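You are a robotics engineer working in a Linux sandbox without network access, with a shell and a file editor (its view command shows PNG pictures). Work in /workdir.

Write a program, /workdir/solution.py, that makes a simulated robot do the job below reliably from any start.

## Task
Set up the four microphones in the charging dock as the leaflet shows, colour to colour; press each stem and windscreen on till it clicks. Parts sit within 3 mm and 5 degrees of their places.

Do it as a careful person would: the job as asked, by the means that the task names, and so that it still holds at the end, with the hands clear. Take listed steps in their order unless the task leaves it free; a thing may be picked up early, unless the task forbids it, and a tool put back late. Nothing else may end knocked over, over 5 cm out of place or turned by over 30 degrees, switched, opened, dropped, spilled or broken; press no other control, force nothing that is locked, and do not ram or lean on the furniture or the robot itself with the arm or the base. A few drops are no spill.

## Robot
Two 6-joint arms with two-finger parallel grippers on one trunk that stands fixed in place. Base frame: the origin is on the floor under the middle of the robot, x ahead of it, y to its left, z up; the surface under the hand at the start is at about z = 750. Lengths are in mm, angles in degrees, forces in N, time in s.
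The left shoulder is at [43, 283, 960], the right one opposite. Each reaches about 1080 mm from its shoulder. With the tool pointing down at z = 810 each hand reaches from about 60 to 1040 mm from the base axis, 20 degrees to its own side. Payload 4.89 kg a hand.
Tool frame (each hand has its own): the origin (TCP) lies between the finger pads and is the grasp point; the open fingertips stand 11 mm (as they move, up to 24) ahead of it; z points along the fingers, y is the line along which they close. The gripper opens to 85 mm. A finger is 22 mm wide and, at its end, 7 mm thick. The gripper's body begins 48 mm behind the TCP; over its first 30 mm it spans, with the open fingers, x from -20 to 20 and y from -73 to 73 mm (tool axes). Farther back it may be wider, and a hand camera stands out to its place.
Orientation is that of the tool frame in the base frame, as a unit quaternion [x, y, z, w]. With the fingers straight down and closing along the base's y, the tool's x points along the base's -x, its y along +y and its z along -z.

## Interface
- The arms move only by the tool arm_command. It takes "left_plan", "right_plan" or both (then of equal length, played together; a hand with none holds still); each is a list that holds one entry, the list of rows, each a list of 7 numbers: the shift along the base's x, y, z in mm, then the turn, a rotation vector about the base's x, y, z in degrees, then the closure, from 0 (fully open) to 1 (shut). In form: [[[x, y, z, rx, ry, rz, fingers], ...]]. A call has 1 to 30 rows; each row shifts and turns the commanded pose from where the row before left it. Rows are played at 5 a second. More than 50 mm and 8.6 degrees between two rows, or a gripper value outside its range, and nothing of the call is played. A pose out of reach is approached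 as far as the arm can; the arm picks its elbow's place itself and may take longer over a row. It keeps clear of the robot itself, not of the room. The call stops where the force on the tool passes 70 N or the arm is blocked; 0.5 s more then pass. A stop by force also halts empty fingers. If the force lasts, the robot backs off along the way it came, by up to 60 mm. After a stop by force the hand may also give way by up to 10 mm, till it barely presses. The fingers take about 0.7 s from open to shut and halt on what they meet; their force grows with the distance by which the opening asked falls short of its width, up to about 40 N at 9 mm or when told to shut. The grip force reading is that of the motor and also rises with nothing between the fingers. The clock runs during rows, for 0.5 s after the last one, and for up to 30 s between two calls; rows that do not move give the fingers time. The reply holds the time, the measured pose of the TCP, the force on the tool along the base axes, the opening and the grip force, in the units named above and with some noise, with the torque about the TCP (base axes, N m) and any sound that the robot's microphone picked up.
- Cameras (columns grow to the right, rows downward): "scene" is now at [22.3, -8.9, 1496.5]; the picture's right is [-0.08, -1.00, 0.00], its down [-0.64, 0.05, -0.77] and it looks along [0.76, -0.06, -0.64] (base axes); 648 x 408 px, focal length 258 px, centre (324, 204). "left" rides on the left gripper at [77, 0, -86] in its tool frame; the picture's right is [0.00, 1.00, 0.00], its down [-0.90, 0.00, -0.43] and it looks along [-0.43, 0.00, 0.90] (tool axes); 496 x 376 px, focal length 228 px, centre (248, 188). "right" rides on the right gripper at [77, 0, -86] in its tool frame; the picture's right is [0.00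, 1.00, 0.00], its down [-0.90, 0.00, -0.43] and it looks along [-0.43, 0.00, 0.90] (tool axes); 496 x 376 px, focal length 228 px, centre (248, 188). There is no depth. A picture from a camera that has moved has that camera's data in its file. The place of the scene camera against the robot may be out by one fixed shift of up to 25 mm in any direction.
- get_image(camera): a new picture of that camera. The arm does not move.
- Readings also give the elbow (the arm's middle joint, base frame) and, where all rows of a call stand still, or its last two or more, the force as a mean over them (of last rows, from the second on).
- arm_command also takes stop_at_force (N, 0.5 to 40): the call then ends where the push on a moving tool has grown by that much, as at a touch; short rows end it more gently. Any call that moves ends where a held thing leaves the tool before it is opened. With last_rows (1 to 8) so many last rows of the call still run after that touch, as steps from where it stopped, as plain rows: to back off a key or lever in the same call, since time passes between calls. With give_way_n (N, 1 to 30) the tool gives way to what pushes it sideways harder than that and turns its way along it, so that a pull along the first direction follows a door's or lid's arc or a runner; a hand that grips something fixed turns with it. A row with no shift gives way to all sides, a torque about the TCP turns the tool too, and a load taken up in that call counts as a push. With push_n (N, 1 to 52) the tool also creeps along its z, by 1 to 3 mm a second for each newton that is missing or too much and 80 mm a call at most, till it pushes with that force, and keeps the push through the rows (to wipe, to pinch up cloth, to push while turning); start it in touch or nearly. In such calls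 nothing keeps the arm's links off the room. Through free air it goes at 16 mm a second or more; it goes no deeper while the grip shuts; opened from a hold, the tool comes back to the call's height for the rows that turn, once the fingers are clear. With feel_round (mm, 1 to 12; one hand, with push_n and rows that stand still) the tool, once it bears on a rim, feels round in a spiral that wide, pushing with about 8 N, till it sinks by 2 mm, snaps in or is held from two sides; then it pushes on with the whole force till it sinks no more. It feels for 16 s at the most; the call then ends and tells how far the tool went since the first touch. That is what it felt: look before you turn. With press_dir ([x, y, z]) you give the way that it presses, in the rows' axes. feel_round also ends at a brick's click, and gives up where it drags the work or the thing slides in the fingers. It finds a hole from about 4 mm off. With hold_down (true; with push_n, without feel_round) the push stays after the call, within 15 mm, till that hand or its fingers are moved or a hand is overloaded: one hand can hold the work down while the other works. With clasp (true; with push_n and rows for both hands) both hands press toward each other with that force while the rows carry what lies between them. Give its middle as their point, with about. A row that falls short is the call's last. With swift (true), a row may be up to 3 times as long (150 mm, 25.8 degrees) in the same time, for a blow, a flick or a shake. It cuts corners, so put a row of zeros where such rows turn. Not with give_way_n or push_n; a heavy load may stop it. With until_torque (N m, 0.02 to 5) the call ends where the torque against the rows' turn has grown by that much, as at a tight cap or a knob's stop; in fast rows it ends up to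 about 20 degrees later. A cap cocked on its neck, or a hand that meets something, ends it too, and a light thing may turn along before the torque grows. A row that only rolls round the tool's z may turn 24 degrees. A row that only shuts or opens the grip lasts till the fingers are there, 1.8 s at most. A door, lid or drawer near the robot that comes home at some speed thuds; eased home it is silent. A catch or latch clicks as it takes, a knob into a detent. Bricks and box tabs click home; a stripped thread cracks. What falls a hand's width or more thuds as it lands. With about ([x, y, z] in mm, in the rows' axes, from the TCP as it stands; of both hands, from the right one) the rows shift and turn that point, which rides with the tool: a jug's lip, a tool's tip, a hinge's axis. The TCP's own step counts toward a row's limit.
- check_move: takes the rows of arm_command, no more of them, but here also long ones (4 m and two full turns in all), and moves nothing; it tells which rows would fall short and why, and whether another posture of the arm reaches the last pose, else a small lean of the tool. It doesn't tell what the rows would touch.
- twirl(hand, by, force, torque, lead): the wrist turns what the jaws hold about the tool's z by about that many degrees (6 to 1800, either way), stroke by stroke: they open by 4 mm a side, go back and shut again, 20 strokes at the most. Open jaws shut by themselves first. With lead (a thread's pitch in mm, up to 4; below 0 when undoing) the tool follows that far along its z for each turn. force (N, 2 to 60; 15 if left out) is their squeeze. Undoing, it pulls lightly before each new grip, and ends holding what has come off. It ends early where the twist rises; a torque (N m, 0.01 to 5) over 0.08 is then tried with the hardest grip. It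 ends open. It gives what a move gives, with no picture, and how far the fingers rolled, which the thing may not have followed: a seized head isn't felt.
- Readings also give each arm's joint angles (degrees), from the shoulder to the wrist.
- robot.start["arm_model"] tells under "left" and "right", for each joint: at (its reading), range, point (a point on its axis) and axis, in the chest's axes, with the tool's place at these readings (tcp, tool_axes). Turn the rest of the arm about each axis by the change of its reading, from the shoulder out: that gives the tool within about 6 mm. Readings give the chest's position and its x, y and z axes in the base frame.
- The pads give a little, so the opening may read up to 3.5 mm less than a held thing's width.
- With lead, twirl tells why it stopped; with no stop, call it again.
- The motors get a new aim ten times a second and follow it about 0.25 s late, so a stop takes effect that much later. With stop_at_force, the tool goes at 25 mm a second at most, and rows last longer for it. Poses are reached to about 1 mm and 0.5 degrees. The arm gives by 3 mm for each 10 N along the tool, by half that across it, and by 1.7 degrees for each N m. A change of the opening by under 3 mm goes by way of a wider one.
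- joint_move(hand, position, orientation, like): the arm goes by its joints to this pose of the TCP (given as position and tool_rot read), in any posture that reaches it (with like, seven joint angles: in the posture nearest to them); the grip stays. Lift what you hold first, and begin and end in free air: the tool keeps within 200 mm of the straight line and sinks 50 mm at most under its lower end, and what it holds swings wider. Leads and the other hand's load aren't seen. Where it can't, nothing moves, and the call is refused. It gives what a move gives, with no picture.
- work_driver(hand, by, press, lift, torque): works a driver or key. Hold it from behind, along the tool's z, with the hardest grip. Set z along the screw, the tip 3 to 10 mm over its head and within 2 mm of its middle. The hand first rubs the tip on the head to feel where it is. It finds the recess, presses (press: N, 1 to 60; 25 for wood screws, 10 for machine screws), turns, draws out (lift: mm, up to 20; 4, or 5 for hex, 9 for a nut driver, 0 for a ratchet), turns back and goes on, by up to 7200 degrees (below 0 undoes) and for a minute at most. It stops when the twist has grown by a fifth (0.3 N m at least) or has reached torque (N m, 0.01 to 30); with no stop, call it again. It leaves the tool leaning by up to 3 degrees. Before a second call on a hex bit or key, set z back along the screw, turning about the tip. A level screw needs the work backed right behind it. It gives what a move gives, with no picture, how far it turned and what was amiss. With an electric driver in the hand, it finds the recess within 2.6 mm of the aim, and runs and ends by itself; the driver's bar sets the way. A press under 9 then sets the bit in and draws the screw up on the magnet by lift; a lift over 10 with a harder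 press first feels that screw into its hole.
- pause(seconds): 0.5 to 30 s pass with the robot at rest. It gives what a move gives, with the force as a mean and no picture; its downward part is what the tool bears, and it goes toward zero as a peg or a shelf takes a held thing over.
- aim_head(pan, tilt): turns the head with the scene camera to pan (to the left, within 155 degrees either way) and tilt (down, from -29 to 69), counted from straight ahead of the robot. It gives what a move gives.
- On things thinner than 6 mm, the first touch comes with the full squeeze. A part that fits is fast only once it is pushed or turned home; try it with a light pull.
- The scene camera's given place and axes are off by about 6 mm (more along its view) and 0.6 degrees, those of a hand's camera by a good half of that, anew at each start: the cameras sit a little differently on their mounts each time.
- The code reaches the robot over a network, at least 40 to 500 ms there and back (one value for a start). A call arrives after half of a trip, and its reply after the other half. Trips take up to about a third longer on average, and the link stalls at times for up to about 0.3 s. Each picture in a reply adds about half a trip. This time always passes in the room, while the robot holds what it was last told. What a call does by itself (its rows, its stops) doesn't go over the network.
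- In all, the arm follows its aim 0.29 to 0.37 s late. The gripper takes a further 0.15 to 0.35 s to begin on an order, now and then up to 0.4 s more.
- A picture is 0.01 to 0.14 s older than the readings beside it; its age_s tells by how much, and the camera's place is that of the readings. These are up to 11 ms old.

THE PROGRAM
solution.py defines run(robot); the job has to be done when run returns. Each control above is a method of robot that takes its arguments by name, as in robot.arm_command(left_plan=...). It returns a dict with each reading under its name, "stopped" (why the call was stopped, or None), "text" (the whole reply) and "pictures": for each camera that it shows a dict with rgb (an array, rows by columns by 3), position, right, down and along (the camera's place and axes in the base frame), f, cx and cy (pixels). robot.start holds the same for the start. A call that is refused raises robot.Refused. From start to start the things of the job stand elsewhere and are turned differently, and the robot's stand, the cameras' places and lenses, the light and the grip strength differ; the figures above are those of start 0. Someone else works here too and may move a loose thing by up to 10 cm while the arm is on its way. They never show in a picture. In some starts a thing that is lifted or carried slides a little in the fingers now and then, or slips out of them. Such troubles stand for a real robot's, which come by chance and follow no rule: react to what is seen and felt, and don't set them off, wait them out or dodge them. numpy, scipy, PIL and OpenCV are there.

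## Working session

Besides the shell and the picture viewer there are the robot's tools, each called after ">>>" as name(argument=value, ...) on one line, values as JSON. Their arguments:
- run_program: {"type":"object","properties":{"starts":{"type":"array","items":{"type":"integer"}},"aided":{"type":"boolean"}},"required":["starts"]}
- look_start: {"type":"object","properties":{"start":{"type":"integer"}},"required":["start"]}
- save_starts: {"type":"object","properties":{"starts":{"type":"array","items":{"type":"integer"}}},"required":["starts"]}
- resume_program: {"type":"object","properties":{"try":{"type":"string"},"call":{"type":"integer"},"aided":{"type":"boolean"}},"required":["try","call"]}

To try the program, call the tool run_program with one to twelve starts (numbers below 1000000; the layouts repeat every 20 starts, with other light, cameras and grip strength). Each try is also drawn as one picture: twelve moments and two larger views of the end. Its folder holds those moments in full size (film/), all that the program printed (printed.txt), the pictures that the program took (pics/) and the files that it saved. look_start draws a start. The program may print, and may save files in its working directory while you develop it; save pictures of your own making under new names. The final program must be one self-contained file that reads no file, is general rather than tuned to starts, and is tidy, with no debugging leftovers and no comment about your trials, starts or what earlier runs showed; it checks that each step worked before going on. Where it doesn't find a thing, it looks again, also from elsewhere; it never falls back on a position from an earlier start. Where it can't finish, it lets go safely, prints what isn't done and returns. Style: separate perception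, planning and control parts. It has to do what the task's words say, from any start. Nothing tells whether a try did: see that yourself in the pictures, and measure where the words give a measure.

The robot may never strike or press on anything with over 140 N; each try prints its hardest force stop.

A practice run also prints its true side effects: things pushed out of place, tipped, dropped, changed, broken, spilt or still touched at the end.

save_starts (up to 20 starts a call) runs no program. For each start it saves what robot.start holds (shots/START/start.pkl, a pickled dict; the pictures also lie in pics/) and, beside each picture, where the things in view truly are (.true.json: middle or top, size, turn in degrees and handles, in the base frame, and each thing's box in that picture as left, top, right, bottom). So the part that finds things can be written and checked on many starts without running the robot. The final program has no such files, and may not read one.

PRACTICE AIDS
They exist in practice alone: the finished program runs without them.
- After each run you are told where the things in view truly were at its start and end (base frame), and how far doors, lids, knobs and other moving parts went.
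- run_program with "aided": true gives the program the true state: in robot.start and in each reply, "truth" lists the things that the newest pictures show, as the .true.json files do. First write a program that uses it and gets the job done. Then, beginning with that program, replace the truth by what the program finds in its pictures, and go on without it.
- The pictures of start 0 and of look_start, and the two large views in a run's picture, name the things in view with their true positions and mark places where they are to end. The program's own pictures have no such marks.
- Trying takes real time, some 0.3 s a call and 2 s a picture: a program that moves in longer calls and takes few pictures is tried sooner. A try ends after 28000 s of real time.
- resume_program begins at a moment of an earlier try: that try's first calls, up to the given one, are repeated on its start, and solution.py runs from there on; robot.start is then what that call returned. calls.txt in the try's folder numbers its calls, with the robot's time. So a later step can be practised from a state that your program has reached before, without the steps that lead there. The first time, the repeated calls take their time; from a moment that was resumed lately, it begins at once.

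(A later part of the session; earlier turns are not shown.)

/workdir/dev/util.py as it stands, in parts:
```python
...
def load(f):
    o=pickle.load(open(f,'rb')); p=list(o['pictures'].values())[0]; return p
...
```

```bash
cd /workdir/runs; for s in 2 4 6 7; do echo "#### $s"; grep -E "=====|FAILED|seat error|final|HEARD|in hand" 006_start$s/printed.txt | cut -c1-150 | sed -e 's/Grasp(hand=//; s/merit.*//; s/\[[0-9]*\] t.*HEARD/HEARD/' | awk '/=====/{printf "\n"} {printf "%s | ", $0}'; echo; done; python3 - <<'EOF'
import json,glob,numpy as np
for i in range(20):
    th={}
    for f in glob.glob(f'/workdir/shots/{i}/pics/*.true.json'):
        for t in json.load(open(f))['things']: th[(t['name'],tuple(t['centre']))]=t
    for kind in ['base','battery','stem','windscreen']:
        L=[th[k] for k in sorted(th) if kind in k[0]]
        y=[t['yaw'] for t in L]
        if np.ptp(y)>2 or len(L)!=4: print(i,kind,[(t['centre'],t['yaw'],t['tilt']) for t in L])
EOF
```

```text
#### 2

===== yellow base 'right', lean=0, pick_yaw=0, place_yaw=0,  | in hand change [-0.68 -1.21 -0.19] 0.13 | seat error [ 0.65  0.66 -0.75] | final [ 0.32  0.68 -0.43] | 
===== green base 'right', lean=0, pick_yaw=0, place_yaw=0,  | in hand change [-0.54 -0.71 -0.45] 0.17 | seat error [-0.05  0.02  0.32] | final [-0.49  0.36  0.29] | 
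===== blue base 'right', lean=0, pick_yaw=0, place_yaw=0,  | in hand change [-0.21 -0.97 -0.45] 0.17 | seat error [ 0.14 -0.15  0.77] | final [-0.11 -0.02  0.91] | 
===== red base 'right', lean=5, pick_yaw=0, place_yaw=0,  | in hand change [-0.1  -0.46 -0.21] 0.21 | seat error [ 0.14 -0.5   0.79] | final [ 0.18 -0.36  0.43] | 
===== yellow battery 'right', lean=0, pick_yaw=0, place_yaw=0,  | in hand change [-0.11 -0.11  0.31] 0.04 | seat error [ 0.12 -0.39  2.81] | final [ 1.09 -0.66  0.49] | 
===== green battery 'right', lean=10, pick_yaw=0, place_yaw=0,  | in hand change [-0.32 -1.55  0.39] 0.12 | seat error [0.23 0.15 3.45] | final [1.74 0.39 0.72] | 
===== blue battery 'left', lean=5, pick_yaw=0, place_yaw=0,  | in hand change [ 0.08 -1.43  0.  ] 0.02 | seat error [0.26 0.21 1.05] | final [-1.81 -1.45  3.06] | 
===== red battery 'left', lean=0, pick_yaw=0, place_yaw=0,  | in hand change [0.14 0.73 0.01] 0.07 | seat error [0.2  0.2  3.44] | final [ 0.78 -0.06  1.94] | 
===== yellow stem 'right', lean=15, pick_yaw=30, place_yaw=0,  | in hand change [ 0.21 -0.85  0.28] 0.07 |    [195] t371.3 r 10r d[  0.   0. -23.] {'stop_at_force': 6} at [799.3, -194.5, 962.2] F [-0.8, -0.2, 0.5] w 11.7 25.0 STOP stopped in row 9 (right ha | seat error [-0.29  0.31  1.63] | seat error [-0.24  0.3   1.54] | final [-0.46  0.11  0.01] | 
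===== green stem 'right', lean=0, pick_yaw=0, place_yaw=0,  | in hand change [ 0.   -0.29  0.01] 0.02 |    [220] t410.5 r 10r d[  0.   0. -23.] {'stop_at_force': 6} at [801.7, -121.4, 961.8] F [-0.6, 0.7, -0.1] w 11.4 24.6 STOP stopped in row 8 (right ha | seat error [-0.04  0.45  2.43] | seat error [0.06 0.55 2.43] | final [-0.39  0.08  1.41] | 
===== blue stem 'left', lean=10, pick_yaw=-15, place_yaw=0,  | in hand change [ 0.23 -0.06  0.08] 0.15 |    [239] t444.9 l 10r d[  0.   0. -23.] {'stop_at_force': 6} at [800.0, -49.2, 962.9] F [0.1, 0.3, 1.0] w 11.6 24.4 STOP stopped in row 9 (left hand): | seat error [ 1.14 -0.59  2.38] | seat error [ 1.5  -0.59  2.29] | final [-0.14 -0.02  2.93] | 
===== red stem 'left', lean=0, pick_yaw=0, place_yaw=0,  | in hand change [0.15 0.   0.09] 0.0 |    [259] t475.4 l 10r d[  0.   0. -23.] {'stop_at_force': 6} at [803.5, 24.7, 963.1] F [-0.7, -0.4, 1.4] w 11.6 25.0 STOP stopped in row 9 (left hand) | seat error [-0.18 -0.59  2.55] | seat error [-0.18 -0.79  2.45] | final [ 0.51 -0.75  1.59] | 
===== yellow windscreen 'right', lean=0, pick_yaw=75, place_yaw=0,  | in hand change [-0.2  -0.41  0.19] 0.03 |    [285] t522.3 r 14r d[  0.   0. -34.] {'stop_at_force': 6} at [803.0, -194.4, 966.6] F [0.2, -0.7, 1.1] w 27.7 24.5 STOP stopped in row 13 (right ha | seat error [-0.28  0.11  1.84] | seat error [-0.52  0.01  1.64] | final [-0.4   0.01  0.53] | 
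===== green windscreen 'right', lean=0, pick_yaw=75, place_yaw=0,  | in hand change [-0.05 -0.54  0.33] 0.03 |    [302] t554.7 r 14r d[  0.   0. -34.] {'stop_at_force': 6} at [803.0, -120.9, 966.1] F [-0.9, 0.2, 0.8] w 27.4 25.0 STOP stopped in row 13 (right ha | seat error [-0.88  0.15  2.4 ] | seat error [-0.55  0.15  2.4 ] | final [-0.6   0.2   1.44] | 
===== blue windscreen 'left', lean=5, pick_yaw=-75, place_yaw=-30,  | in hand change [1.1  1.17 0.58] 0.05 |    [327] t597.6 l 14r d[  0.   0. -34.] {'stop_at_force': 6} at [803.4, -49.6, 989.7] F [0.6, 0.7, 0.4] w 23.3 25.0 STOP stopped in row 13 (left hand) | seat error [0.   0.49 2.57] | seat error [0.01 0.56 2.57] | final [-0.67  0.73  2.49] | 
===== red windscreen 'left', lean=0, pick_yaw=-75, place_yaw=0,  | in hand change [0.49 0.47 0.5 ] 0.06 |    [347] t632.5 l 14r d[  0.   0. -34.] {'stop_at_force': 6} at [803.7, 24.4, 965.3] F [-0.4, 0.0, 0.1] w 27.9 25.2 STOP stopped in row 13 (left hand) | seat error [-0.12  0.26  1.71] | seat error [-0.12  0.26  1.71] | final [ 0.54 -0.62  0.78] | 
#### 4

===== yellow base 'right', lean=0, pick_yaw=0, place_yaw=0,  | in hand change [-0.1   1.47  0.1 ] 0.1 | seat error [-0.03  0.95 -0.  ] | final [-0.22  0.8  -0.09] | 
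===== green base 'right', lean=0, pick_yaw=0, place_yaw=0,  | FAILED base green Trouble('the right hand was held up: stopped in row 1 (right hand): the held thing left the tool; the commanded pose is now the meas | 
===== blue base 'right', lean=0, pick_yaw=0, place_yaw=0,  | in hand change [-0.05  1.89 -0.12] 0.09 | seat error [-0.02  0.45  0.3 ] | final [0.06 0.14 0.42] | 
===== red base 'right', lean=0, pick_yaw=0, place_yaw=0,  | in hand change [0.27 1.26 0.12] 0.1 | seat error [0.34 0.14 0.24] | final [ 0.19 -0.14  0.67] | 
===== yellow battery 'right', lean=0, pick_yaw=0, place_yaw=0,  | in hand change [0.22 0.11 0.25] 0.07 | seat error [-0.49 -0.26  1.58] | final [ 0.57 -1.04 -0.29] | 
===== green battery None | FAILED battery green AttributeError("'NoneType' object has no attribute 'hand'") | 
===== blue battery 'left', lean=5, pick_yaw=0, place_yaw=0,  | in hand change [0.83 0.86 0.46] 0.03 | seat error [0.09 0.38 5.65] | final [ 1.86 -0.01  0.65] | 
===== red battery 'left', lean=0, pick_yaw=0, place_yaw=0,  | in hand change [0.18 0.25 0.15] 0.1 | seat error [0.43 0.1  2.32] | final [ 1.39 -0.43  0.83] | 
===== yellow stem 'right', lean=20, pick_yaw=15, place_yaw=0,  | in hand change [0.35 0.35 0.28] 0.05 |    [170] t328.9 r 10r d[  0.   0. -23.] {'stop_at_force': 6} at [800.3, -194.2, 961.6] F [-0.7, -0.6, -0.2] w 11.5 21.9 STOP stopped in row 9 (right h | seat error [0.75 0.6  0.51] | seat error [1.05 0.6  0.51] | final [ 0.03 -0.   -0.17] | 
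===== green stem 'right', lean=5, pick_yaw=0, place_yaw=-90,  | in hand change [0.36 0.25 0.33] 0.28 |    [189] t363.3 r 10r d[  0.   0. -23.] {'stop_at_force': 6} at [914.2, -312.7, 970.7] F [-1.0, -0.3, -0.4] w 11.5 21.8 STOP stopped in row 8 (right h | seat error [-0.34  0.45  1.83] | seat error [-0.9   0.54  1.82] | final [-0.14  0.45  0.78] | 
===== blue stem 'left', lean=10, pick_yaw=-15, place_yaw=0,  | in hand change [0.24 0.35 0.06] 0.02 |    [211] t403.0 l 10r d[  0.   0. -23.] {'stop_at_force': 6} at [801.3, -48.9, 962.6] F [0.3, -0.3, 0.1] w 11.6 22.4 STOP stopped in row 9 (left hand) | seat error [0.19 0.54 1.  ] | seat error [0.09 0.42 1.  ] | final [ 0.37 -0.3  -0.94] | 
===== red stem 'left', lean=0, pick_yaw=0, place_yaw=0,  | in hand change [-0.06 -0.08 -0.01] 0.01 | seat error [ 1.56 -0.06 -6.1 ] | seat error [  1.66  -0.16 -10.2 ] | final [-2.3  -0.41 -0.76] | 
===== yellow windscreen 'right', lean=0, pick_yaw=75, place_yaw=0,  | in hand change [0.42 1.65 0.43] 0.02 |    [253] t479.4 r 14r d[  0.   0. -34.] {'stop_at_force': 6} at [803.2, -193.7, 965.9] F [0.1, -0.2, 0.9] w 27.6 22.0 STOP stopped in row 13 (right ha | seat error [-0.51  0.98  0.55] | seat error [-0.31  1.38  0.55] | final [ 0.16 -0.07 -0.1 ] | 
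===== green windscreen 'right', lean=5, pick_yaw=75, place_yaw=-105,  | FAILED windscreen green Trouble('the right hand was held up: None') | 
===== blue windscreen 'left', lean=5, pick_yaw=-75, place_yaw=-30,  | FAILED windscreen blue Trouble('the right hand was held up: None') | 
===== red windscreen 'left', lean=0, pick_yaw=-75, place_yaw=0,  | in hand change [0.03 0.12 0.35] 0.03 | seat error [ 0.68  0.1  -4.78] | seat error [ 0.48 -0.1  -8.68] |    HEARD', 'thud') | final [0.17 0.44 0.17] | 
#### 6

===== yellow base 'right', lean=0, pick_yaw=0, place_yaw=0,  | in hand change [-1.15  0.06 -0.07] 0.18 | seat error [ 0.4   0.24 -0.19] | final [ 0.36  0.14 -0.21] | 
===== green base 'right', lean=0, pick_yaw=0, place_yaw=0,  | in hand change [-0.71 -0.15 -0.63] 0.08 | seat error [ 0.17 -0.31  0.83] | final [ 0.09 -0.21  0.76] | 
===== blue base 'right', lean=0, pick_yaw=0, place_yaw=0,  | in hand change [-0.91  0.44 -0.46] 0.12 | seat error [-0.08 -0.47  1.25] | final [-0.22 -0.63  1.11] | 
===== red base 'right', lean=0, pick_yaw=0, place_yaw=0,  | in hand change [-0.94 -0.34 -0.45] 0.09 | seat error [-0.06  0.55  0.91] | final [-0.17  0.08  1.35] | 
===== yellow battery 'right', lean=0, pick_yaw=0, place_yaw=0,  | in hand change [0.26 0.47 0.38] 0.09 | seat error [ 0.33  0.26 27.03] | final [ 1.3   0.61 -0.99] | 
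===== green battery None | FAILED battery green AttributeError("'NoneType' object has no attribute 'hand'") | 
===== blue battery 'left', lean=5, pick_yaw=0, place_yaw=0,  | in hand change [ 0.    0.57 -0.06] 0.1 | seat error [0.65 0.31 2.99] | final [1.22 0.05 1.57] | 
===== red battery 'left', lean=0, pick_yaw=0, place_yaw=0,  | in hand change [ 0.23  0.19 -0.08] 0.13 | seat error [0.06 0.05 3.57] | final [0.39 0.31 2.17] | 
===== yellow stem 'left', lean=25, pick_yaw=0, place_yaw=-30,  | in hand change [0.2  0.21 0.05] 0.06 |    [192] t400.3 l 10r d[  0.   0. -23.] {'stop_at_force': 6} at [799.6, -191.3, 961.8] F [0.2, 0.0, -0.2] w 11.6 39.2 STOP stopped in row 9 (left hand | seat error [-0.23 -0.12  1.69] | seat error [-0.33 -0.12  1.69] | final [-0.33  0.4   1.56] | 
===== green stem 'right', lean=0, pick_yaw=0, place_yaw=0,  | in hand change [0.32 0.3  0.15] 0.06 |    [212] t443.3 r 10r d[  0.   0. -23.] {'stop_at_force': 6} at [804.1, -121.2, 963.0] F [-0.4, 0.0, 0.0] w 11.8 39.0 STOP stopped in row 8 (right han | seat error [-0.63  0.01  2.69] | seat error [-1.15 -0.29  2.59] | final [-0.5  -0.55  1.99] | 
===== blue stem 'left', lean=15, pick_yaw=-15, place_yaw=0,  | in hand change [ 0.35 -0.04  0.08] 0.24 |    [238] t494.1 l 10r d[  0.   0. -23.] {'stop_at_force': 6} at [802.0, -48.5, 962.5] F [-0.3, -0.1, 0.1] w 11.7 38.7 STOP stopped in row 9 (left hand | seat error [0.05 0.18 2.23] | seat error [-0.15  0.18  2.13] | final [ 0.59 -0.52  0.47] | 
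===== red stem 'left', lean=0, pick_yaw=0, place_yaw=0,  | in hand change [0.19 0.34 0.14] 0.02 |    [258] t530.5 l 10r d[  0.   0. -23.] {'stop_at_force': 6} at [805.5, 24.2, 962.7] F [-0.4, 0.5, 1.7] w 11.6 38.5 STOP stopped in row 8 (left hand): | seat error [ 0.04 -0.16  2.66] | seat error [-0.16 -0.16  2.56] | final [-0.4  -0.48  1.37] | 
===== yellow windscreen 'right', lean=0, pick_yaw=-60, place_yaw=0,  | in hand change [ 0.32 -0.03  0.49] 0.04 |    [277] t574.8 r 14r d[  0.   0. -34.] {'stop_at_force': 6} at [804.3, -195.6, 965.3] F [0.1, 0.2, 1.3] w 27.5 39.2 STOP stopped in row 12 (right han | seat error [-0.66  0.15  0.7 ] | seat error [-0.32  0.15  0.71] | final [-0.12 -0.22 -0.  ] | 
===== green windscreen 'right', lean=5, pick_yaw=75, place_yaw=0,  | in hand change [-0.14  0.51  0.19] 0.02 |    [298] t617.4 r 14r d[  0.   0. -34.] {'stop_at_force': 6} at [802.2, -122.5, 965.4] F [-0.6, 0.4, 0.9] w 28.0 39.0 STOP stopped in row 13 (right ha | seat error [-0.57  0.35  2.2 ] | seat error [-0.9   0.49  2.01] | final [ 0.91 -0.29  0.42] | 
===== blue windscreen 'left', lean=5, pick_yaw=-60, place_yaw=-30,  | in hand change [ 0.22 -0.25  0.19] 0.01 |    [318] t661.0 l 14r d[  0.   0. -34.] {'stop_at_force': 6} at [804.0, -49.2, 966.2] F [0.9, 0.5, -0.6] w 27.6 38.0 STOP stopped in row 13 (left hand | seat error [-0.46  0.21  1.83] | seat error [-0.4   0.19  1.83] | final [-0.59 -0.08  2.15] | 
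===== red windscreen 'left', lean=5, pick_yaw=-60, place_yaw=0,  | in hand change [0.31 0.09 0.2 ] 0.01 |    [336] t698.3 l 14r d[  0.   0. -34.] {'stop_at_force': 6} at [803.1, 24.4, 965.8] F [-0.2, 0.3, -0.3] w 27.5 38.3 STOP stopped in row 12 (left hand | seat error [-1.05  0.2   1.74] | seat error [-0.65  0.1   1.74] | final [-0.84 -0.24  1.95] | 
#### 7

===== yellow base 'right', lean=0, pick_yaw=0, place_yaw=0,  | in hand change [-0.41  1.24  0.05] 0.16 | seat error [ 0.07  0.25 -0.4 ] | final [ 0.12  0.03 -0.19] | 
===== green base 'right', lean=0, pick_yaw=0, place_yaw=0,  | in hand change [0.81 1.01 0.2 ] 0.3 | seat error [ 0.26 -0.4   0.33] | final [ 0.54 -0.11  0.9 ] | 
===== blue base 'right', lean=0, pick_yaw=0, place_yaw=0,  | in hand change [ 0.66 -0.38  0.13] 0.12 | seat error [-0.4   0.46  0.02] | final [-0.18  0.6   0.31] | 
===== red base 'right', lean=0, pick_yaw=0, place_yaw=0,  | in hand change [0.77 0.4  0.26] 0.19 | seat error [-0.69  0.34  0.6 ] | final [-0.47  0.47  0.72] | 
===== yellow battery 'right', lean=0, pick_yaw=0, place_yaw=0,  | in hand change [0.64 1.4  0.61] 0.08 | seat error [0.36 0.6  1.93] | final [1.39 0.19 0.82] | 
===== green battery 'right', lean=10, pick_yaw=0, place_yaw=0,  | in hand change [0.43 0.64 0.72] 0.03 | seat error [-0.07 -0.52  2.25] | final [ 1.12 -0.68  0.28] | 
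===== blue battery 'left', lean=5, pick_yaw=0, place_yaw=0,  | in hand change [0.53 0.54 0.24] 0.08 | seat error [ 0.13 -0.23  2.62] | final [ 0.2  -0.3   1.84] | 
===== red battery 'left', lean=0, pick_yaw=0, place_yaw=0,  | in hand change [ 0.05  0.32 -0.02] 0.07 | seat error [ 0.39 -0.06  2.91] | final [ 1.17 -0.14  1.6 ] | 
===== yellow stem 'right', lean=20, pick_yaw=30, place_yaw=0,  | in hand change [ 0.57 -0.01  0.43] 0.02 |    [192] t362.8 r 10r d[  0.   0. -23.] {'stop_at_force': 6} at [798.2, -195.4, 961.3] F [-0.4, -0.4, 1.0] w 12.0 24.6 STOP stopped in row 9 (right ha | seat error [-0.58 -0.3   1.26] | seat error [-0.58 -0.2   1.16] | final [-0.61  0.14 -0.04] | 
===== green stem 'right', lean=0, pick_yaw=0, place_yaw=0,  | in hand change [ 0.38 -0.12  0.16] 0.03 |    [216] t399.7 r 10r d[  0.   0. -23.] {'stop_at_force': 6} at [803.3, -121.1, 962.5] F [-0.9, -0.8, 0.1] w 11.7 24.6 STOP stopped in row 8 (right ha | seat error [0.07 0.58 2.31] | seat error [0.12 0.49 2.11] | final [-0.6   0.4   2.49] | 
===== blue stem 'left', lean=15, pick_yaw=-15, place_yaw=0,  | in hand change [ 0.43 -0.2   0.2 ] 0.02 |    [232] t430.4 l 10r d[  0.   0. -23.] {'stop_at_force': 6} at [800.2, -48.1, 962.1] F [0.3, 1.1, 0.4] w 11.5 24.6 STOP stopped in row 8 (left hand): | seat error [ 0.83 -0.79  1.73] | seat error [ 0.99 -0.69  1.74] | final [ 0.02 -0.22  1.5 ] | 
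===== red stem 'left', lean=0, pick_yaw=0, place_yaw=0,  | in hand change [0.25 0.02 0.1 ] 0.13 |    [250] t457.9 l 10r d[  0.   0. -23.] {'stop_at_force': 6} at [804.2, 24.8, 962.4] F [-0.4, -0.1, 0.4] w 11.6 24.8 STOP stopped in row 8 (left hand) | seat error [-0.19  0.07  2.37] | seat error [-0.31 -0.33  2.28] | final [ 0.34 -0.56  1.51] | 
===== yellow windscreen 'right', lean=0, pick_yaw=-75, place_yaw=0,  | in hand change [0.16 0.03 0.46] 0.03 |    [273] t500.6 r 14r d[  0.   0. -34.] {'stop_at_force': 6} at [802.9, -195.0, 966.1] F [0.5, -0.1, 0.3] w 27.6 24.9 STOP stopped in row 13 (right ha | seat error [-0.57  0.05  0.97] | seat error [-0.67  0.15  0.87] | final [-0.16  0.06  0.71] | 
===== green windscreen 'right', lean=5, pick_yaw=75, place_yaw=0,  | in hand change [0.75 0.53 0.74] 0.02 |    [294] t536.9 r 14r d[  0.   0. -34.] {'stop_at_force': 6} at [803.1, -122.2, 965.0] F [-1.7, 0.2, 1.0] w 28.3 24.8 STOP stopped in row 12 (right ha | seat error [ 0.1  -0.45  1.31] | seat error [-0.03 -0.35  1.21] | final [-0.41  0.01  1.  ] | 
===== blue windscreen 'left', lean=5, pick_yaw=-75, place_yaw=-30,  | in hand change [-0.02 -0.02  0.  ] 0.01 |    [314] t574.5 l 14r d[  0.   0. -34.] {'stop_at_force': 6} at [802.3, -47.5, 965.2] F [0.1, 0.3, 0.7] w 27.5 24.2 STOP stopped in row 13 (left hand) | seat error [0.29 0.23 1.36] | seat error [0.25 0.21 1.37] | final [ 0.76 -0.62  0.06] | 
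===== red windscreen 'left', lean=5, pick_yaw=-60, place_yaw=0,  | in hand change [ 0.38 -1.01  0.3 ] 0.01 |    [335] t609.6 l 14r d[  0.   0. -34.] {'stop_at_force': 6} at [802.9, 25.0, 965.5] F [-1.5, 0.5, 0.9] w 27.7 24.7 STOP stopped in row 12 (left hand) | seat error [-0.6  -0.18  2.3 ] | seat error [-0.06 -0.48  2.1 ] | final [-0.11 -0.13  1.42] | 
2 battery [([670.0, 195.0, 790.0], -93.0, 0), ([748.0, 191.0, 790.0], -93.0, 0), ([860.0, 132.0, 790.0], 101.0, 0), ([903.0, 183.0, 790.0], -93.0, 0)]
7 base [([687.0, -330.0, 787.0], -1.0, 0), ([765.0, -345.0, 787.0], -176.0, 0), ([843.0, -333.0, 787.0], -1.0, 0), ([921.0, -334.0, 787.0], -1.0, 0)]
```

```bash
cd /workdir/runs; show(){ awk -v pat="$2" '/=====/{p=($0 ~ pat)} p' 006_start$1/printed.txt | cut -c1-250; }; show 4 "green base"; show 4 "red stem";  show 4 "green windscreen|blue windscreen"; show 2 "blue windscreen|blue battery"; show 6 "yellow battery"
```

```text
===== green base Grasp(hand='right', lean=0, pick_yaw=0, place_yaw=0, merit=np.float64(5.516670522774287))
   [52] t110.2 r 17r d[ 117.  -117.7    6.5]  at [923.2, -311.9, 850.0] F [-0.8, 0.3, 0.0] w 62.2 0.1   
   fit green base v[53] s1.00 n506 at [ 920.6 -312.3  769.8] yaw 96.5 tilt 0.1 moved [-1.1 -0.2  0.2] truth [920.0, -312.0, 787.0] yaw 6.0 tilt 0 err [ 0.6 -0.3 -0.2] pred  [ 1.7 -0.1 -0.4]
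   [54] t112.3 r 4r d[ -3.6  -0.7 -21.5]  at [919.6, -312.7, 828.1] F [-0.4, 0.7, 0.1] w 62.2 0.1   
   [55] t113.6 r 2r d[0.8 0.4 0.3]  at [919.6, -312.7, 828.2] F [-0.3, 0.3, -0.4] w 62.2 0.1   
   [56] t114.9 r 2r d[0.8 0.4 0.2]  at [920.5, -311.8, 829.2] F [-0.5, 0.0, -0.1] w 62.2 0.0   
   [57] t117.0 r 6r d[  0.    0.  -22.7] {'stop_at_force': 8} at [921.7, -311.9, 805.7] F [0.3, 0.5, -0.2] w 62.2 0.1   
   [58] t119.0 r 3r d[0. 0. 0.]  at [921.6, -311.9, 805.8] F [-0.3, 0.2, 0.0] w 50.1 21.9   
   [59] t120.5 r 3r d[ 0.  0. 18.]  at [921.1, -312.0, 824.6] F [0.5, -0.1, -1.9] w 50.1 21.7   
   [60] t121.8 r 2r d[ 0.  0. 32.]  at [920.7, -311.9, 856.6] F [0.1, -0.5, -0.5] w 43.2 1.8   
   [61] t122.9 r 25r d[-114.3  189.3  -34.3]  at [920.8, -311.9, 856.6] F [-0.4, 0.3, -0.5] w 0.0 17.4 STOP stopped in row 1 (right hand): the held thing left the tool  
FAILED base green Trouble('the right hand was held up: stopped in row 1 (right hand): the held thing left the tool; the commanded pose is now the measured one')
===== red stem Grasp(hand='left', lean=0, pick_yaw=0, place_yaw=0, merit=np.float64(5.999774652417534))
   [216] t412.2 l 11r d[-47.3 164.1  -6.9]  at [754.6, 115.4, 994.2] F [-0.5, 0.0, -0.2] w 30.5 0.0   
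   fit red stem v[217] s0.16 n130 at [754.4 115.2 772.6] yaw -0.0 tilt 0.3 moved [-0.   0.5 -0. ] truth [745.0, 125.0, 861.0] yaw -95.0 tilt 9 err [  9.3 -10.1   0.1] pred  [  9.3 -10.1   0.1]
   [218] t414.5 l 4r d[ -0.1  -0.5 -20.6]  at [754.5, 114.2, 973.8] F [0.2, -0.1, 0.1] w 30.5 0.0   
   [219] t416.6 l 6r d[  0.    0.  -22.2] {'stop_at_force': 8} at [753.7, 115.2, 951.9] F [0.3, 0.6, 0.3] w 30.5 0.0   
   [220] t418.7 l 3r d[0. 0. 0.]  at [753.7, 115.2, 951.9] F [-0.3, 0.4, 0.8] w 0.0 18.0   
   [221] t420.1 l 3r d[ 0.  0. 18.]  at [753.7, 115.2, 969.0] F [-0.5, -0.9, -0.5] w 0.0 17.7   
   [222] t421.4 l 2r d[ 0.  0. 32.]  at [753.6, 115.1, 1002.0] F [-0.2, -0.1, -0.4] w 0.0 17.8   
   [223] t423.9 l 8r d[ 49.9 -89.4 -12.1]  at [802.7, 24.7, 988.9] F [-0.2, 0.0, -0.6] w 0.0 17.9   
   fit red stem v[224] s0.05 n99 at [802.7  23.5 809.8] yaw 0.0 tilt 0.1 moved [ 0.1 -0.1  0. ] truth [804.0, -49.0, 871.0] yaw -78.0 tilt 0 err [-1.2 72.6 27.3] pred  [-1.2 72.7 27.3]
in hand change [-0.06 -0.08 -0.01] 0.01
   fit red base v[224] s0.91 n250 at [806.5  23.6 762.7] yaw -0.2 tilt 0.3 moved [-0.1 -0.8  0.1] truth [807.0, 24.0, 779.0] yaw -90.0 tilt 0 err [-0.4 -0.4  0.7] pred  [-0.3  0.4  0.6]
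   [225] t425.8 l 2r d[  0.9   0.5 -10.1]  at [803.9, 25.8, 979.8] F [0.2, 0.2, 0.6] w 0.0 18.5   
   [226] t427.1 l 2r d[-0.8 -0.8 -0.6]  at [802.9, 24.8, 978.8] F [-0.6, -0.9, 0.4] w 0.0 17.4   
entry error [-0.04  0.04 -0.2 ]
   [227] t429.9 l 10r d[  0.   0. -23.] {'stop_at_force': 6} at [804.5, 24.7, 954.9] F [-0.3, -0.7, -0.5] w 0.0 18.0   
seat error [ 1.56 -0.06 -6.1 ]
   [228] t431.6 l 4r d[ 0.  0. -4.]  at [804.6, 24.6, 950.8] F [0.0, -0.2, 0.4] w 0.0 17.7   
seat error [  1.66  -0.16 -10.2 ]
   [229] t433.7 l 3r d[0. 0. 0.]  at [804.6, 24.6, 950.8] F [0.1, 0.0, -0.1] w 29.9 0.0   
   [230] t435.4 l 4r d[ 0.  0. 42.]  at [803.5, 25.7, 992.0] F [-0.8, -0.8, -0.3] w 29.9 0.0   
   fit red stem v[231] s0.11 n141 at [801.   23.2 780.9] yaw -0.2 tilt 0.2 moved [-2.3 -0.4 -0.8] truth [804.0, -49.0, 871.0] yaw -78.0 tilt 0 err [-2.8 72.5 -1.6] pred  [-0.4 72.9 -0.8]
final [-2.3  -0.41 -0.76]
===== green windscreen Grasp(hand='right', lean=5, pick_yaw=75, place_yaw=-105, merit=np.float64(5.0048175876626))
   [258] t490.7 r 18r d[ -47.5  348.4 -159.6]  at [759.6, 154.9, 869.1] F [2.4, -1.2, 36.5] w 40.3 0.1   
FAILED windscreen green Trouble('the right hand was held up: None')
===== blue windscreen Grasp(hand='left', lean=5, pick_yaw=-75, place_yaw=-30, merit=np.float64(4.426002407168429))
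   [259] t496.6 r 24r d[-279.6 -634.9  221.1]  at [476.4, -479.8, 1064.1] F [0.7, 0.1, -0.1] w 40.3 0.1   
FAILED windscreen blue Trouble('the right hand was held up: None')
===== blue battery Grasp(hand='left', lean=5, pick_yaw=0, place_yaw=0, merit=np.float64(3.522668326767315))
   [142] t272.1 r 18r d[-351.3 -359.1  224.4]  at [480.3, -480.1, 1090.3] F [-0.6, 0.4, 0.2] w 43.8 0.0   
   [143] t276.4 l 17r d[ 344.8 -293.7 -226.2]  at [824.2, 186.1, 864.6] F [1.3, -0.4, 0.6] w 44.3 0.0   
   fit blue battery v[144] s0.30 n187 at [824.9 185.6 771.4] yaw -2.5 tilt 0.0 moved [-0.7 -0.6  0. ] truth [860.0, 132.0, 790.0] yaw 101.0 tilt 0 err [-35.1  53.6   1.4] pred  [-34.3  54.2   1.4]
   [145] t277.9 l 2r d[ -1.2  -0.3 -19.7]  at [823.0, 185.1, 844.5] F [-0.5, -0.9, -1.1] w 44.3 0.0   
   [146] t279.2 l 2r d[0.3 0.4 0.5]  at [823.1, 186.1, 845.6] F [0.1, 0.7, -0.1] w 44.3 0.2   
   [147] t280.5 l 2r d[ 0.2 -0.4 -0.4]  at [824.2, 185.0, 845.9] F [0.1, -0.4, 0.6] w 44.3 0.2   
   [148] t281.8 l 2r d[-0.7  0.5 -0.6]  at [823.0, 185.9, 844.6] F [-0.2, 0.2, 0.6] w 44.3 0.0   
   [149] t283.8 l 6r d[  0.    0.  -21.5] {'stop_at_force': 8} at [822.4, 185.9, 823.2] F [0.4, -0.1, 0.9] w 44.3 0.1   
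   [150] t285.9 l 3r d[0. 0. 0.]  at [822.4, 185.9, 823.2] F [-0.2, -0.1, 0.3] w 0.0 18.8   
   [151] t287.3 l 3r d[ 0.  0. 18.]  at [822.6, 186.1, 841.0] F [-0.3, -0.7, -0.2] w 0.0 19.4   
   [152] t288.6 l 2r d[ 0.  0. 37.]  at [823.2, 185.9, 878.6] F [-0.3, 0.1, -0.5] w 0.0 19.4   
   [153] t293.5 l 19r d[   9.3 -234.8  -17.6]  at [831.5, -48.9, 861.4] F [-0.6, -0.8, -1.0] w 0.0 18.9   
   fit blue battery v[154] s0.11 n108 at [833.8 -50.8 809.5] yaw 0.1 tilt 0.6 moved [-0.1 -1.4 -0. ] truth [837.0, -121.0, 790.0] yaw -90.0 tilt 0 err [-3.  70.3 39.5] pred  [-2.9 71.7 39.5]
in hand change [ 0.08 -1.43  0.  ] 0.02
   fit blue base v[154] s0.55 n447 at [805.8 -48.6 761.9] yaw -0.1 tilt 0.2 moved [0.9 0.5 0.7] truth [806.0, -48.0, 779.0] yaw -90.0 tilt 0 err [-0.2 -0.6 -0.1] pred  [-1.  -1.1 -0.7]
   [155] t295.1 l 2r d[  1.7   1.9 -10.6]  at [834.1, -47.2, 850.7] F [-0.4, 0.0, -0.5] w 0.0 18.8   
   [156] t296.6 l 2r d[-0.6  0.1 -0. ]  at [833.1, -47.3, 850.6] F [0.1, -0.3, -0.3] w 0.0 19.0   
entry error [-0.24 -0.19 -0.05]
   [157] t299.9 l 14r d[  0.   0. -36.] {'stop_at_force': 6} at [833.6, -46.9, 820.7] F [0.2, 0.0, 1.5] w 0.0 18.8 STOP stopped in row 13 (left hand): touch  
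seat error [0.26 0.21 1.05]
   [158] t302.0 l 3r d[0. 0. 0.]  at [833.3, -46.8, 820.1] F [0.9, 0.2, 0.1] w 44.3 0.0   
   [159] t303.6 l 4r d[ 0.  0. 42.]  at [833.2, -47.8, 862.1] F [-0.1, -0.1, -0.3] w 44.3 0.0   
   fit blue battery v[160] s0.35 n142 at [834.  -50.1 770.9] yaw -0.3 tilt 0.2 moved [-1.8 -1.5  3.1] truth [837.0, -121.0, 790.0] yaw -90.0 tilt 0 err [-2.9 70.9  0.9] pred  [-1.1 72.3 -2.1]
final [-1.81 -1.45  3.06]
===== blue windscreen Grasp(hand='left', lean=5, pick_yaw=-75, place_yaw=-30, merit=np.float64(4.436409274614417))
   [307] t565.3 r 18r d[-322.9 -359.4   85.1]  at [480.5, -480.4, 1089.4] F [-0.5, 0.1, -0.6] w 40.1 0.1   
   [308] t569.8 l 18r d[ 343.5 -339.3 -243.5]  at [823.9, 140.7, 844.6] F [0.4, 0.7, -0.2] w 40.2 0.1   
   fit blue windscreen v[309] s0.75 n101 at [823.4 140.1 771.7] yaw -0.0 tilt 0.0 moved [-0.3  0.1  0.1] truth [823.0, 141.0, 790.0] yaw -93.0 tilt 0 err [ 0.4 -0.9  1.7] pred  [ 0.7 -1.   1.6]
   [310] t571.4 l 2r d[ -0.6   1.4 -19.3]  at [822.7, 142.4, 826.3] F [-0.1, -0.2, 2.8] w 40.2 0.2   
   [311] t572.6 l 2r d[ 0.4 -1.  -1. ]  at [822.8, 142.0, 826.2] F [-1.2, 2.4, 3.5] w 40.2 0.9   
   [312] t573.9 l 2r d[ 0.3 -0.7 -0.9]  at [823.0, 141.9, 826.1] F [-1.0, 3.2, 5.7] w 40.2 0.6   
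   [313] t575.1 l 2r d[ 0.1 -0.6 -0.8]  at [824.0, 141.9, 826.3] F [-1.8, 5.7, 7.5] w 40.8 0.6   
   [314] t576.4 l 2r d[-0.7 -0.6 -1. ]  at [823.5, 141.4, 826.1] F [-1.4, 5.1, 8.8] w 40.8 1.0   
   [315] t577.7 l 6r d[  0.   0. -23.] {'stop_at_force': 8} at [823.7, 141.2, 826.1] F [-1.8, 2.6, 2.8] w 40.2 0.1 STOP stopped in row 3 (left hand): touch  
   [316] t579.6 l 3r d[0. 0. 0.]  at [822.8, 140.0, 826.5] F [-1.0, 1.5, 4.0] w 23.3 24.7   
   [317] t581.0 l 3r d[ 0.  0. 18.]  at [823.4, 139.8, 843.0] F [-0.2, -0.1, -1.0] w 23.3 25.5   
   [318] t582.3 l 2r d[ 0.  0. 37.]  at [823.1, 139.8, 880.0] F [-1.3, 0.6, 0.3] w 23.3 24.9   
   [319] t586.4 l 16r d[ -20.3 -188.4  146.5]  at [802.6, -48.3, 1025.8] F [-0.7, -0.1, -0.2] w 23.3 25.0   
   fit blue windscreen v[320] s0.53 n79 at [803.3 -48.5 970.8] yaw 44.5 tilt 0.2 moved [-0.3  1.5 -0.7] truth [803.0, -48.0, 990.0] yaw -48.0 tilt 1 err [ 0.3 -0.4  0.8] pred  [ 0.6 -2.   1.5]
in hand change [1.1  1.17 0.58] 0.05
   fit blue stem v[320] s0.32 n98 at [803.2 -49.7 781.1] yaw -0.4 tilt 0.2 moved [ 0.4 -0.2  0. ] truth [803.0, -49.0, 871.0] yaw -78.0 tilt 0 err [ 0.4 -0.7 -1.4] pred  [ 0.  -0.6 -1.4]
   [321] t588.0 l 2r d[ 0.4 -1.4 -9.8]  at [802.6, -49.3, 1016.7] F [-0.3, 0.3, -1.1] w 23.3 24.9   
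   [322] t589.2 l 2r d[ 0.6 -0.6 -0.5]  at [803.6, -50.5, 1015.6] F [-0.8, -0.8, -0.2] w 23.3 24.6   
   [323] t590.5 l 2r d[-0.2  0.3  0.4]  at [803.6, -50.5, 1015.7] F [0.2, -0.5, -0.5] w 23.3 24.6   
   [324] t591.8 l 2r d[-0.2  0.3  0.3]  at [802.6, -49.6, 1016.3] F [-0.4, -0.6, -0.3] w 23.3 24.5   
   [325] t593.0 l 2r d[ 0.6 -0.4 -0.1]  at [803.5, -50.6, 1016.3] F [-0.4, -0.4, 0.0] w 23.3 25.0   
   [326] t594.3 l 2r d[-0.1  0.4 -0.1]  at [803.7, -49.9, 1016.3] F [0.4, 0.3, 0.8] w 23.3 24.5   
entry error [0.3  0.19 0.17]
   [327] t597.6 l 14r d[  0.   0. -34.] {'stop_at_force': 6} at [803.4, -49.6, 989.7] F [0.6, 0.7, 0.4] w 23.3 25.0 STOP stopped in row 13 (left hand): touch  ('HEARD', 'snap')
seat error [0.   0.49 2.57]
   [328] t599.2 l 4r d[ 0.  0. -4.]  at [803.3, -49.5, 989.7] F [0.6, 0.1, 6.9] w 23.3 24.5   
seat error [0.01 0.56 2.57]
   [329] t601.7 l 3r d[0. 0. 0.]  at [803.4, -49.6, 989.7] F [0.7, -0.6, 0.0] w 40.3 0.1   
   [330] t603.4 l 4r d[ 0.  0. 42.]  at [803.6, -49.9, 1027.3] F [0.2, -0.1, -0.1] w 40.3 0.0   
   fit blue windscreen v[331] s0.81 n90 at [803.  -49.  934.6] yaw -0.4 tilt 0.3 moved [-0.7  0.7  2.5] truth [803.0, -49.0, 953.0] yaw -48.0 tilt 0 err [0.1 0.  1.6] pred  [ 0.7 -0.7 -0.9]
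final [-0.67  0.73  2.49]
===== yellow battery Grasp(hand='right', lean=0, pick_yaw=0, place_yaw=0, merit=np.float64(4.5285802619129925))
   [117] t248.8 r 20r d[-107.8  160.    23.3]  at [698.7, 185.2, 865.4] F [-0.5, -0.3, -0.4] w 44.4 0.1   
   fit yellow battery v[118] s0.85 n176 at [698. 186. 771.] yaw 7.6 tilt 0.0 moved [-0.5  1.4 -0.2] truth [698.0, 186.0, 790.0] yaw -83.0 tilt 0 err [-0.1  0.   1. ] pred  [ 0.4 -1.3  1.2]
   [119] t251.5 r 4r d[ -0.7   0.5 -20.6]  at [698.8, 185.6, 844.2] F [0.8, -0.4, 0.2] w 44.4 0.1   
   [120] t253.0 r 2r d[-0.7  0.3  0.4]  at [697.7, 185.7, 844.4] F [-0.6, -0.5, 1.1] w 44.4 0.1   
   [121] t255.4 r 6r d[  0.    0.  -21.7] {'stop_at_force': 8} at [697.6, 185.7, 822.8] F [0.4, 1.3, 0.3] w 44.4 0.0   
   [122] t257.5 r 3r d[0. 0. 0.]  at [697.5, 185.7, 823.1] F [-0.6, -0.1, 0.6] w 36.0 38.3   
   [123] t259.3 r 3r d[ 0.  0. 18.]  at [697.5, 185.5, 840.9] F [0.3, 0.4, -0.5] w 36.0 39.0   
   [124] t260.8 r 2r d[ 0.  0. 37.]  at [697.6, 185.5, 878.5] F [1.2, -0.2, -1.6] w 36.0 38.7   
   [125] t267.5 r 26r d[ 139.1 -381.   -16.2]  at [837.7, -195.7, 860.1] F [0.1, 0.4, 0.6] w 36.0 38.6   
   fit yellow battery v[126] s0.85 n202 at [ 837.5 -195.4  808.2] yaw -0.1 tilt 0.4 moved [-0.3  0.5 -0.4] truth [838.0, -196.0, 827.0] yaw -91.0 tilt 0 err [-0.4  0.8  1.2] pred  [-0.2  0.3  1.6]
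in hand change [0.26 0.47 0.38] 0.09
   fit yellow base v[126] s1.00 n423 at [ 806.8 -195.8  762.9] yaw -0.2 tilt 0.5 moved [ 0.1 -0.3  0.2] truth [807.0, -195.0, 779.0] yaw -90.0 tilt 0 err [-0.1 -0.7  0.9] pred  [-0.2 -0.4  0.7]
   [127] t269.8 r 2r d[-0.4 -0.5 -8.5]  at [836.6, -196.6, 851.6] F [0.1, 0.6, -0.8] w 36.0 39.4   
   [128] t271.2 r 2r d[ 0.4 -0.   0.2]  at [837.9, -195.6, 852.5] F [-0.9, -0.2, -0.9] w 36.0 38.8   
   [129] t272.8 r 2r d[-0.6 -0.8 -0.5]  at [836.7, -196.5, 852.4] F [0.3, -0.1, -0.5] w 36.0 38.9   
   [130] t274.4 r 2r d[ 0.4 -0.1 -0.4]  at [837.8, -196.9, 852.3] F [0.4, -0.4, -0.4] w 36.0 38.6   
   [131] t275.9 r 2r d[-0.5  0.2 -0.3]  at [836.6, -196.4, 851.0] F [0.0, 0.4, -0.7] w 36.0 38.8   
   [132] t277.4 r 2r d[ 0.4 -0.2  0.7]  at [836.9, -196.6, 852.0] F [-0.8, 0.2, -0.6] w 36.0 38.4   
entry error [-0.26  0.06  0.13]
   [133] t279.5 r 14r d[  0.   0. -36.] {'stop_at_force': 6} at [837.6, -196.5, 847.9] F [-0.3, 0.1, -0.1] w 36.0 38.6 STOP stopped in row 4 (right hand): touch  
seat error [ 0.33  0.26 27.03]
   [134] t281.6 r 3r d[0. 0. 0.]  at [837.5, -197.4, 847.8] F [-0.4, -0.9, 0.4] w 43.8 0.0   
   [135] t283.5 r 4r d[ 0.  0. 42.]  at [837.6, -197.3, 890.1] F [0.3, 0.6, 0.3] w 43.8 0.0   
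   fit yellow battery v[136] s0.97 n113 at [ 838.2 -195.2  767.7] yaw 0.4 tilt 0.5 moved [ 1.3  0.6 -1. ] truth [837.0, -195.0, 790.0] yaw -90.0 tilt 0 err [ 1.3 -0.1 -2.3] pred  [ 0.  -0.7 -1.3]
final [ 1.3   0.61 -0.99]
```

```bash
cd /workdir; cat > dev/track.py <<'EOF'
"""print changes in the truth over the pictures of a run"""
import sys,pickle,glob,numpy as np
for run in sys.argv[1:]:
    seen=set(); print(run)
    for f in sorted(glob.glob(run+'/v*.pkl')):
        d=pickle.load(open(f,'rb'))
        new=[t for t in d['truth'] or [] if not any(t['name']==s[0] and np.abs(np.subtract(t['centre'],s[1])).max()<=2 and abs(t['tilt']-s[2])<=2 for s in seen)]
        for t in new: seen.add((t['name'],tuple(t['centre']),t['tilt']))
        if new and len(new)<4: print('  ',f[-7:-4],[(t['name'].split()[1][:4],*map(int,t['centre']),int(t['yaw']),t['tilt']) for t in new])
EOF
python3 dev/track.py runs/006_start4; awk '/=====/{p=($0 ~ "yellow stem|green stem|blue stem")} p' runs/006_start4/printed.txt | grep -v " 2r " | cut -c1-170
```

```text
runs/006_start4
   020 [('stan', 796, 160, 768, -94, 0)]
   041 [('base', 806, -195, 804, -90, 0)]
   051 [('base', 806, -194, 779, -90, 0)]
   063 [('base', 915, -309, 787, 11, 0)]
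   070 [('base', 805, -49, 802, -90, 0)]
   075 [('base', 806, -48, 779, -90, 0)]
   085 [('base', 806, 25, 801, -90, 0)]
   090 [('base', 807, 24, 779, -90, 0)]
   092 [('stem', 747, 125, 861, -94, 9)]
   099 [('pack', 835, -196, 831, -91, 1)]
   109 [('pack', 836, -196, 790, -91, 0)]
   123 [('pack', 838, -49, 827, -90, 0)]
   130 [('pack', 837, -49, 790, -90, 0)]
   140 [('pack', 836, 23, 829, -90, 1)]
   148 [('pack', 837, 24, 790, -90, 0)]
   163 [('stem', 804, -194, 897, -109, 1)]
   174 [('stem', 803, -195, 871, -109, 0)]
   183 [('stem', 920, -315, 906, -87, 0)]
   193 [('stem', 915, -312, 879, -83, 0)]
   207 [('stem', 802, -48, 900, -78, 1)]
   215 [('stem', 804, -49, 871, -78, 0)]
   246 [('stem', 762, 107, 861, -90, 8), ('wind', 804, -193, 993, -170, 0)]
   257 [('wind', 803, -195, 953, -170, 0)]
   262 [('stem', 745, 106, 861, -92, 9)]
   269 [('wind', 802, 23, 991, -19, 0)]
   280 [('wind', 802, 23, 816, -19, 0)]
===== yellow stem Grasp(hand='right', lean=20, pick_yaw=15, place_yaw=0, merit=np.float64(2.9540579268276694))
   [149] t294.0 l 25r d[-357.5  456.7  223.5]  at [479.3, 481.0, 1091.4] F [0.1, -0.1, 0.5] w 44.2 0.2   
   [150] t299.1 r 21r d[349.6 590.2 -98. ]  at [828.0, 110.0, 991.9] F [0.7, 0.4, -0.5] w 30.1 0.0   
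   fit yellow stem v[151] s0.91 n187 at [832.  110.3 772.7] yaw 0.0 tilt 0.4 moved [-0.4  0.2 -0.1] truth [832.0, 110.0, 861.0] yaw -94.0 tilt 0 err [-0.6  0.5  0.2] pred
   [158] t309.3 r 6r d[  0.    0.  -21.4] {'stop_at_force': 8} at [826.9, 109.1, 951.3] F [-0.1, 0.1, -0.2] w 30.1 0.0   
   [159] t311.6 r 3r d[0. 0. 0.]  at [826.8, 109.1, 951.4] F [0.1, 0.1, 0.5] w 11.5 22.6   
   [160] t313.0 r 3r d[ 0.  0. 18.]  at [826.0, 110.5, 969.6] F [0.0, -0.4, -0.7] w 11.5 22.0   
   [162] t318.2 r 15r d[ -26.3 -302.8  -12.6]  at [800.0, -194.1, 988.4] F [0.0, -0.8, -0.2] w 11.5 22.5   
   fit yellow stem v[163] s0.71 n202 at [ 802.6 -194.5  809.3] yaw -15.5 tilt 0.6 moved [-0.2  0.4 -0.4] truth [804.0, -194.0, 897.0] yaw -109.0 tilt 1 err [-0.8  0.1  0.
in hand change [0.35 0.35 0.28] 0.05
   fit yellow base v[163] s1.00 n280 at [ 805.8 -194.8  763. ] yaw -1.0 tilt 0.4 moved [-0.5 -0.7  0. ] truth [806.0, -195.0, 779.0] yaw -91.0 tilt 0 err [-0.1  0.3  1. ]
entry error [-0.01  0.55 -1.1 ]
   [170] t328.9 r 10r d[  0.   0. -23.] {'stop_at_force': 6} at [800.3, -194.2, 961.6] F [-0.7, -0.6, -0.2] w 11.5 21.9 STOP stopped in row 9 (right hand): touch  ('HEARD
seat error [0.75 0.6  0.51]
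   [171] t330.6 r 4r d[ 0.  0. -4.]  at [800.6, -194.2, 961.6] F [-3.1, -0.3, 7.6] w 11.5 22.0   
seat error [1.05 0.6  0.51]
   [172] t332.9 r 3r d[0. 0. 0.]  at [800.5, -194.2, 961.6] F [0.2, 0.0, -0.1] w 30.7 0.2   
   [173] t334.5 r 4r d[ 0.  0. 42.]  at [801.3, -194.1, 1000.3] F [1.0, -0.3, -0.6] w 30.7 0.0   
   fit yellow stem v[174] s0.53 n190 at [ 802.6 -194.7  781.9] yaw -1.0 tilt 0.3 moved [ 0.  -0.  -0.2] truth [803.0, -195.0, 871.0] yaw -109.0 tilt 0 err [-0.   0.6 -0.6
final [ 0.03 -0.   -0.17]
===== green stem Grasp(hand='right', lean=5, pick_yaw=0, place_yaw=-90, merit=np.float64(5.230510202215264))
   [175] t339.1 r 14r d[-126.2  314.3   -6.2]  at [674.5, 120.2, 991.9] F [-0.4, 0.0, -0.6] w 30.7 0.0   
   fit green stem v[176] s0.77 n147 at [676.4 120.5 772.8] yaw 0.0 tilt 0.2 moved [ 0.   0.9 -0. ] truth [676.0, 120.0, 861.0] yaw -94.0 tilt 0 err [0.  0.6 0.3] pred  [ 
   [178] t343.0 r 6r d[  0.    0.  -22.4] {'stop_at_force': 8} at [674.4, 120.9, 952.5] F [0.3, -0.3, -0.6] w 30.7 0.0   
   [179] t345.1 r 3r d[0. 0. 0.]  at [674.4, 120.9, 952.6] F [0.3, -0.3, 0.7] w 11.5 21.4   
   [180] t346.5 r 3r d[ 0.  0. 18.]  at [674.3, 120.7, 970.4] F [0.9, -0.2, 0.0] w 11.5 22.0   
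   [182] t353.6 r 24r d[ 245.5 -434.3   -4.6]  at [918.8, -315.0, 997.8] F [-0.7, -0.1, -0.2] w 11.5 21.8   
   fit green stem v[183] s0.55 n153 at [ 920.5 -315.   818.3] yaw 6.4 tilt 0.3 moved [-0.4  0.2 -0.4] truth [920.0, -315.0, 906.0] yaw -87.0 tilt 0 err [0.2 0.3 0.8] pred
in hand change [0.36 0.25 0.33] 0.28
   fit green base v[183] s1.00 n284 at [ 915.6 -309.4  769.8] yaw 100.7 tilt 0.1 moved [-5.   2.9  0. ] truth [915.0, -309.0, 787.0] yaw 11.0 tilt 0 err [ 0.6 -0.4 -0.2] 
   [184] t355.7 r 4r d[ -3.6   2.  -11.5]  at [915.7, -312.8, 986.0] F [1.0, -0.6, -0.9] w 11.5 21.3   
entry error [0.05 0.26 0.52]
   [189] t363.3 r 10r d[  0.   0. -23.] {'stop_at_force': 6} at [914.2, -312.7, 970.7] F [-1.0, -0.3, -0.4] w 11.5 21.8 STOP stopped in row 8 (right hand): touch  ('HEARD
seat error [-0.34  0.45  1.83]
   [190] t365.0 r 4r d[ 0.  0. -4.]  at [914.4, -312.9, 970.7] F [0.0, -0.1, 6.9] w 11.5 21.8   
seat error [-0.9   0.54  1.82]
   [191] t367.3 r 3r d[0. 0. 0.]  at [914.5, -312.9, 970.8] F [-0.8, 1.0, -0.5] w 30.5 0.0   
   [192] t369.0 r 4r d[ 0.  0. 42.]  at [914.2, -313.0, 1009.9] F [0.4, -0.5, 1.0] w 30.5 0.0   
   fit green stem v[193] s0.30 n145 at [ 916.  -312.2  789.6] yaw 100.7 tilt 0.1 moved [-0.1  0.4  0.8] truth [915.0, -312.0, 879.0] yaw -83.0 tilt 0 err [ 1.  -0.1 -0.9]
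final [-0.14  0.45  0.78]
===== blue stem Grasp(hand='left', lean=10, pick_yaw=-15, place_yaw=0, merit=np.float64(3.918346677543143))
   [194] t373.7 r 16r d[-434.7 -166.5   80.6]  at [477.3, -480.1, 1089.4] F [0.3, -0.5, 0.1] w 30.5 0.1   
   [195] t378.2 l 18r d[ 428.6 -374.9  -97.8]  at [909.4, 105.6, 993.5] F [0.0, 0.1, 0.4] w 29.5 0.0   
   fit blue stem v[196] s0.82 n155 at [910.6 105.1 772.8] yaw 0.0 tilt 0.3 moved [ 0.3 -0.2 -0. ] truth [910.0, 105.0, 861.0] yaw -94.0 tilt 0 err [0.2 0.3 0.3] pred  [0.
   [197] t380.4 l 4r d[ -2.    0.9 -19.9]  at [907.3, 107.1, 973.3] F [0.3, -0.3, 0.6] w 29.5 0.1   
   [202] t387.6 l 6r d[  0.   0. -22.] {'stop_at_force': 8} at [907.1, 106.0, 952.5] F [-0.1, -0.7, 0.4] w 29.5 0.1   
   [203] t389.6 l 3r d[0. 0. 0.]  at [907.0, 106.0, 952.5] F [0.0, -0.6, 0.3] w 11.6 21.5   
   [204] t391.1 l 3r d[ 0.  0. 18.]  at [907.6, 105.9, 969.6] F [0.1, -0.7, -0.6] w 11.6 20.9   
   [206] t396.1 l 13r d[-106.5 -152.8  -10.7]  at [800.2, -47.2, 992.1] F [0.5, -0.4, 0.2] w 11.6 22.1   
   fit blue stem v[207] s0.53 n150 at [802.3 -48.  812.1] yaw 15.1 tilt 0.4 moved [-0.2  0.4 -0.1] truth [802.0, -48.0, 900.0] yaw -78.0 tilt 1 err [0.7 0.6 0.6] pred  [0
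in hand change [0.24 0.35 0.06] 0.02
   fit blue base v[207] s0.91 n266 at [807.  -48.7 762.7] yaw -0.2 tilt 0.3 moved [ 0.7 -0.3  0.1] truth [807.0, -49.0, 779.0] yaw -90.0 tilt 0 err [0.  0.3 0.7] pred  [-
entry error [-0.16  0.17 -0.61]
   [211] t403.0 l 10r d[  0.   0. -23.] {'stop_at_force': 6} at [801.3, -48.9, 962.6] F [0.3, -0.3, 0.1] w 11.6 22.4 STOP stopped in row 9 (left hand): touch  ('HEARD', '
seat error [0.19 0.54 1.  ]
   [212] t404.6 l 4r d[ 0.  0. -4.]  at [801.2, -49.4, 962.6] F [-0.1, 1.5, 6.9] w 11.6 22.2   
seat error [0.09 0.42 1.  ]
   [213] t406.9 l 3r d[0. 0. 0.]  at [801.2, -49.2, 962.6] F [-0.2, 0.4, -1.5] w 30.5 0.1   
   [214] t408.6 l 4r d[ 0.  0. 42.]  at [801.5, -48.9, 1000.8] F [-0.7, 0.1, -0.8] w 30.5 0.0   
   fit blue stem v[215] s0.30 n159 at [804.1 -49.  780.8] yaw -0.2 tilt 0.2 moved [ 0.4 -0.3 -0.9] truth [804.0, -49.0, 871.0] yaw -78.0 tilt 0 err [ 0.3  0.3 -1.7] pred 
final [ 0.37 -0.3  -0.94]
```

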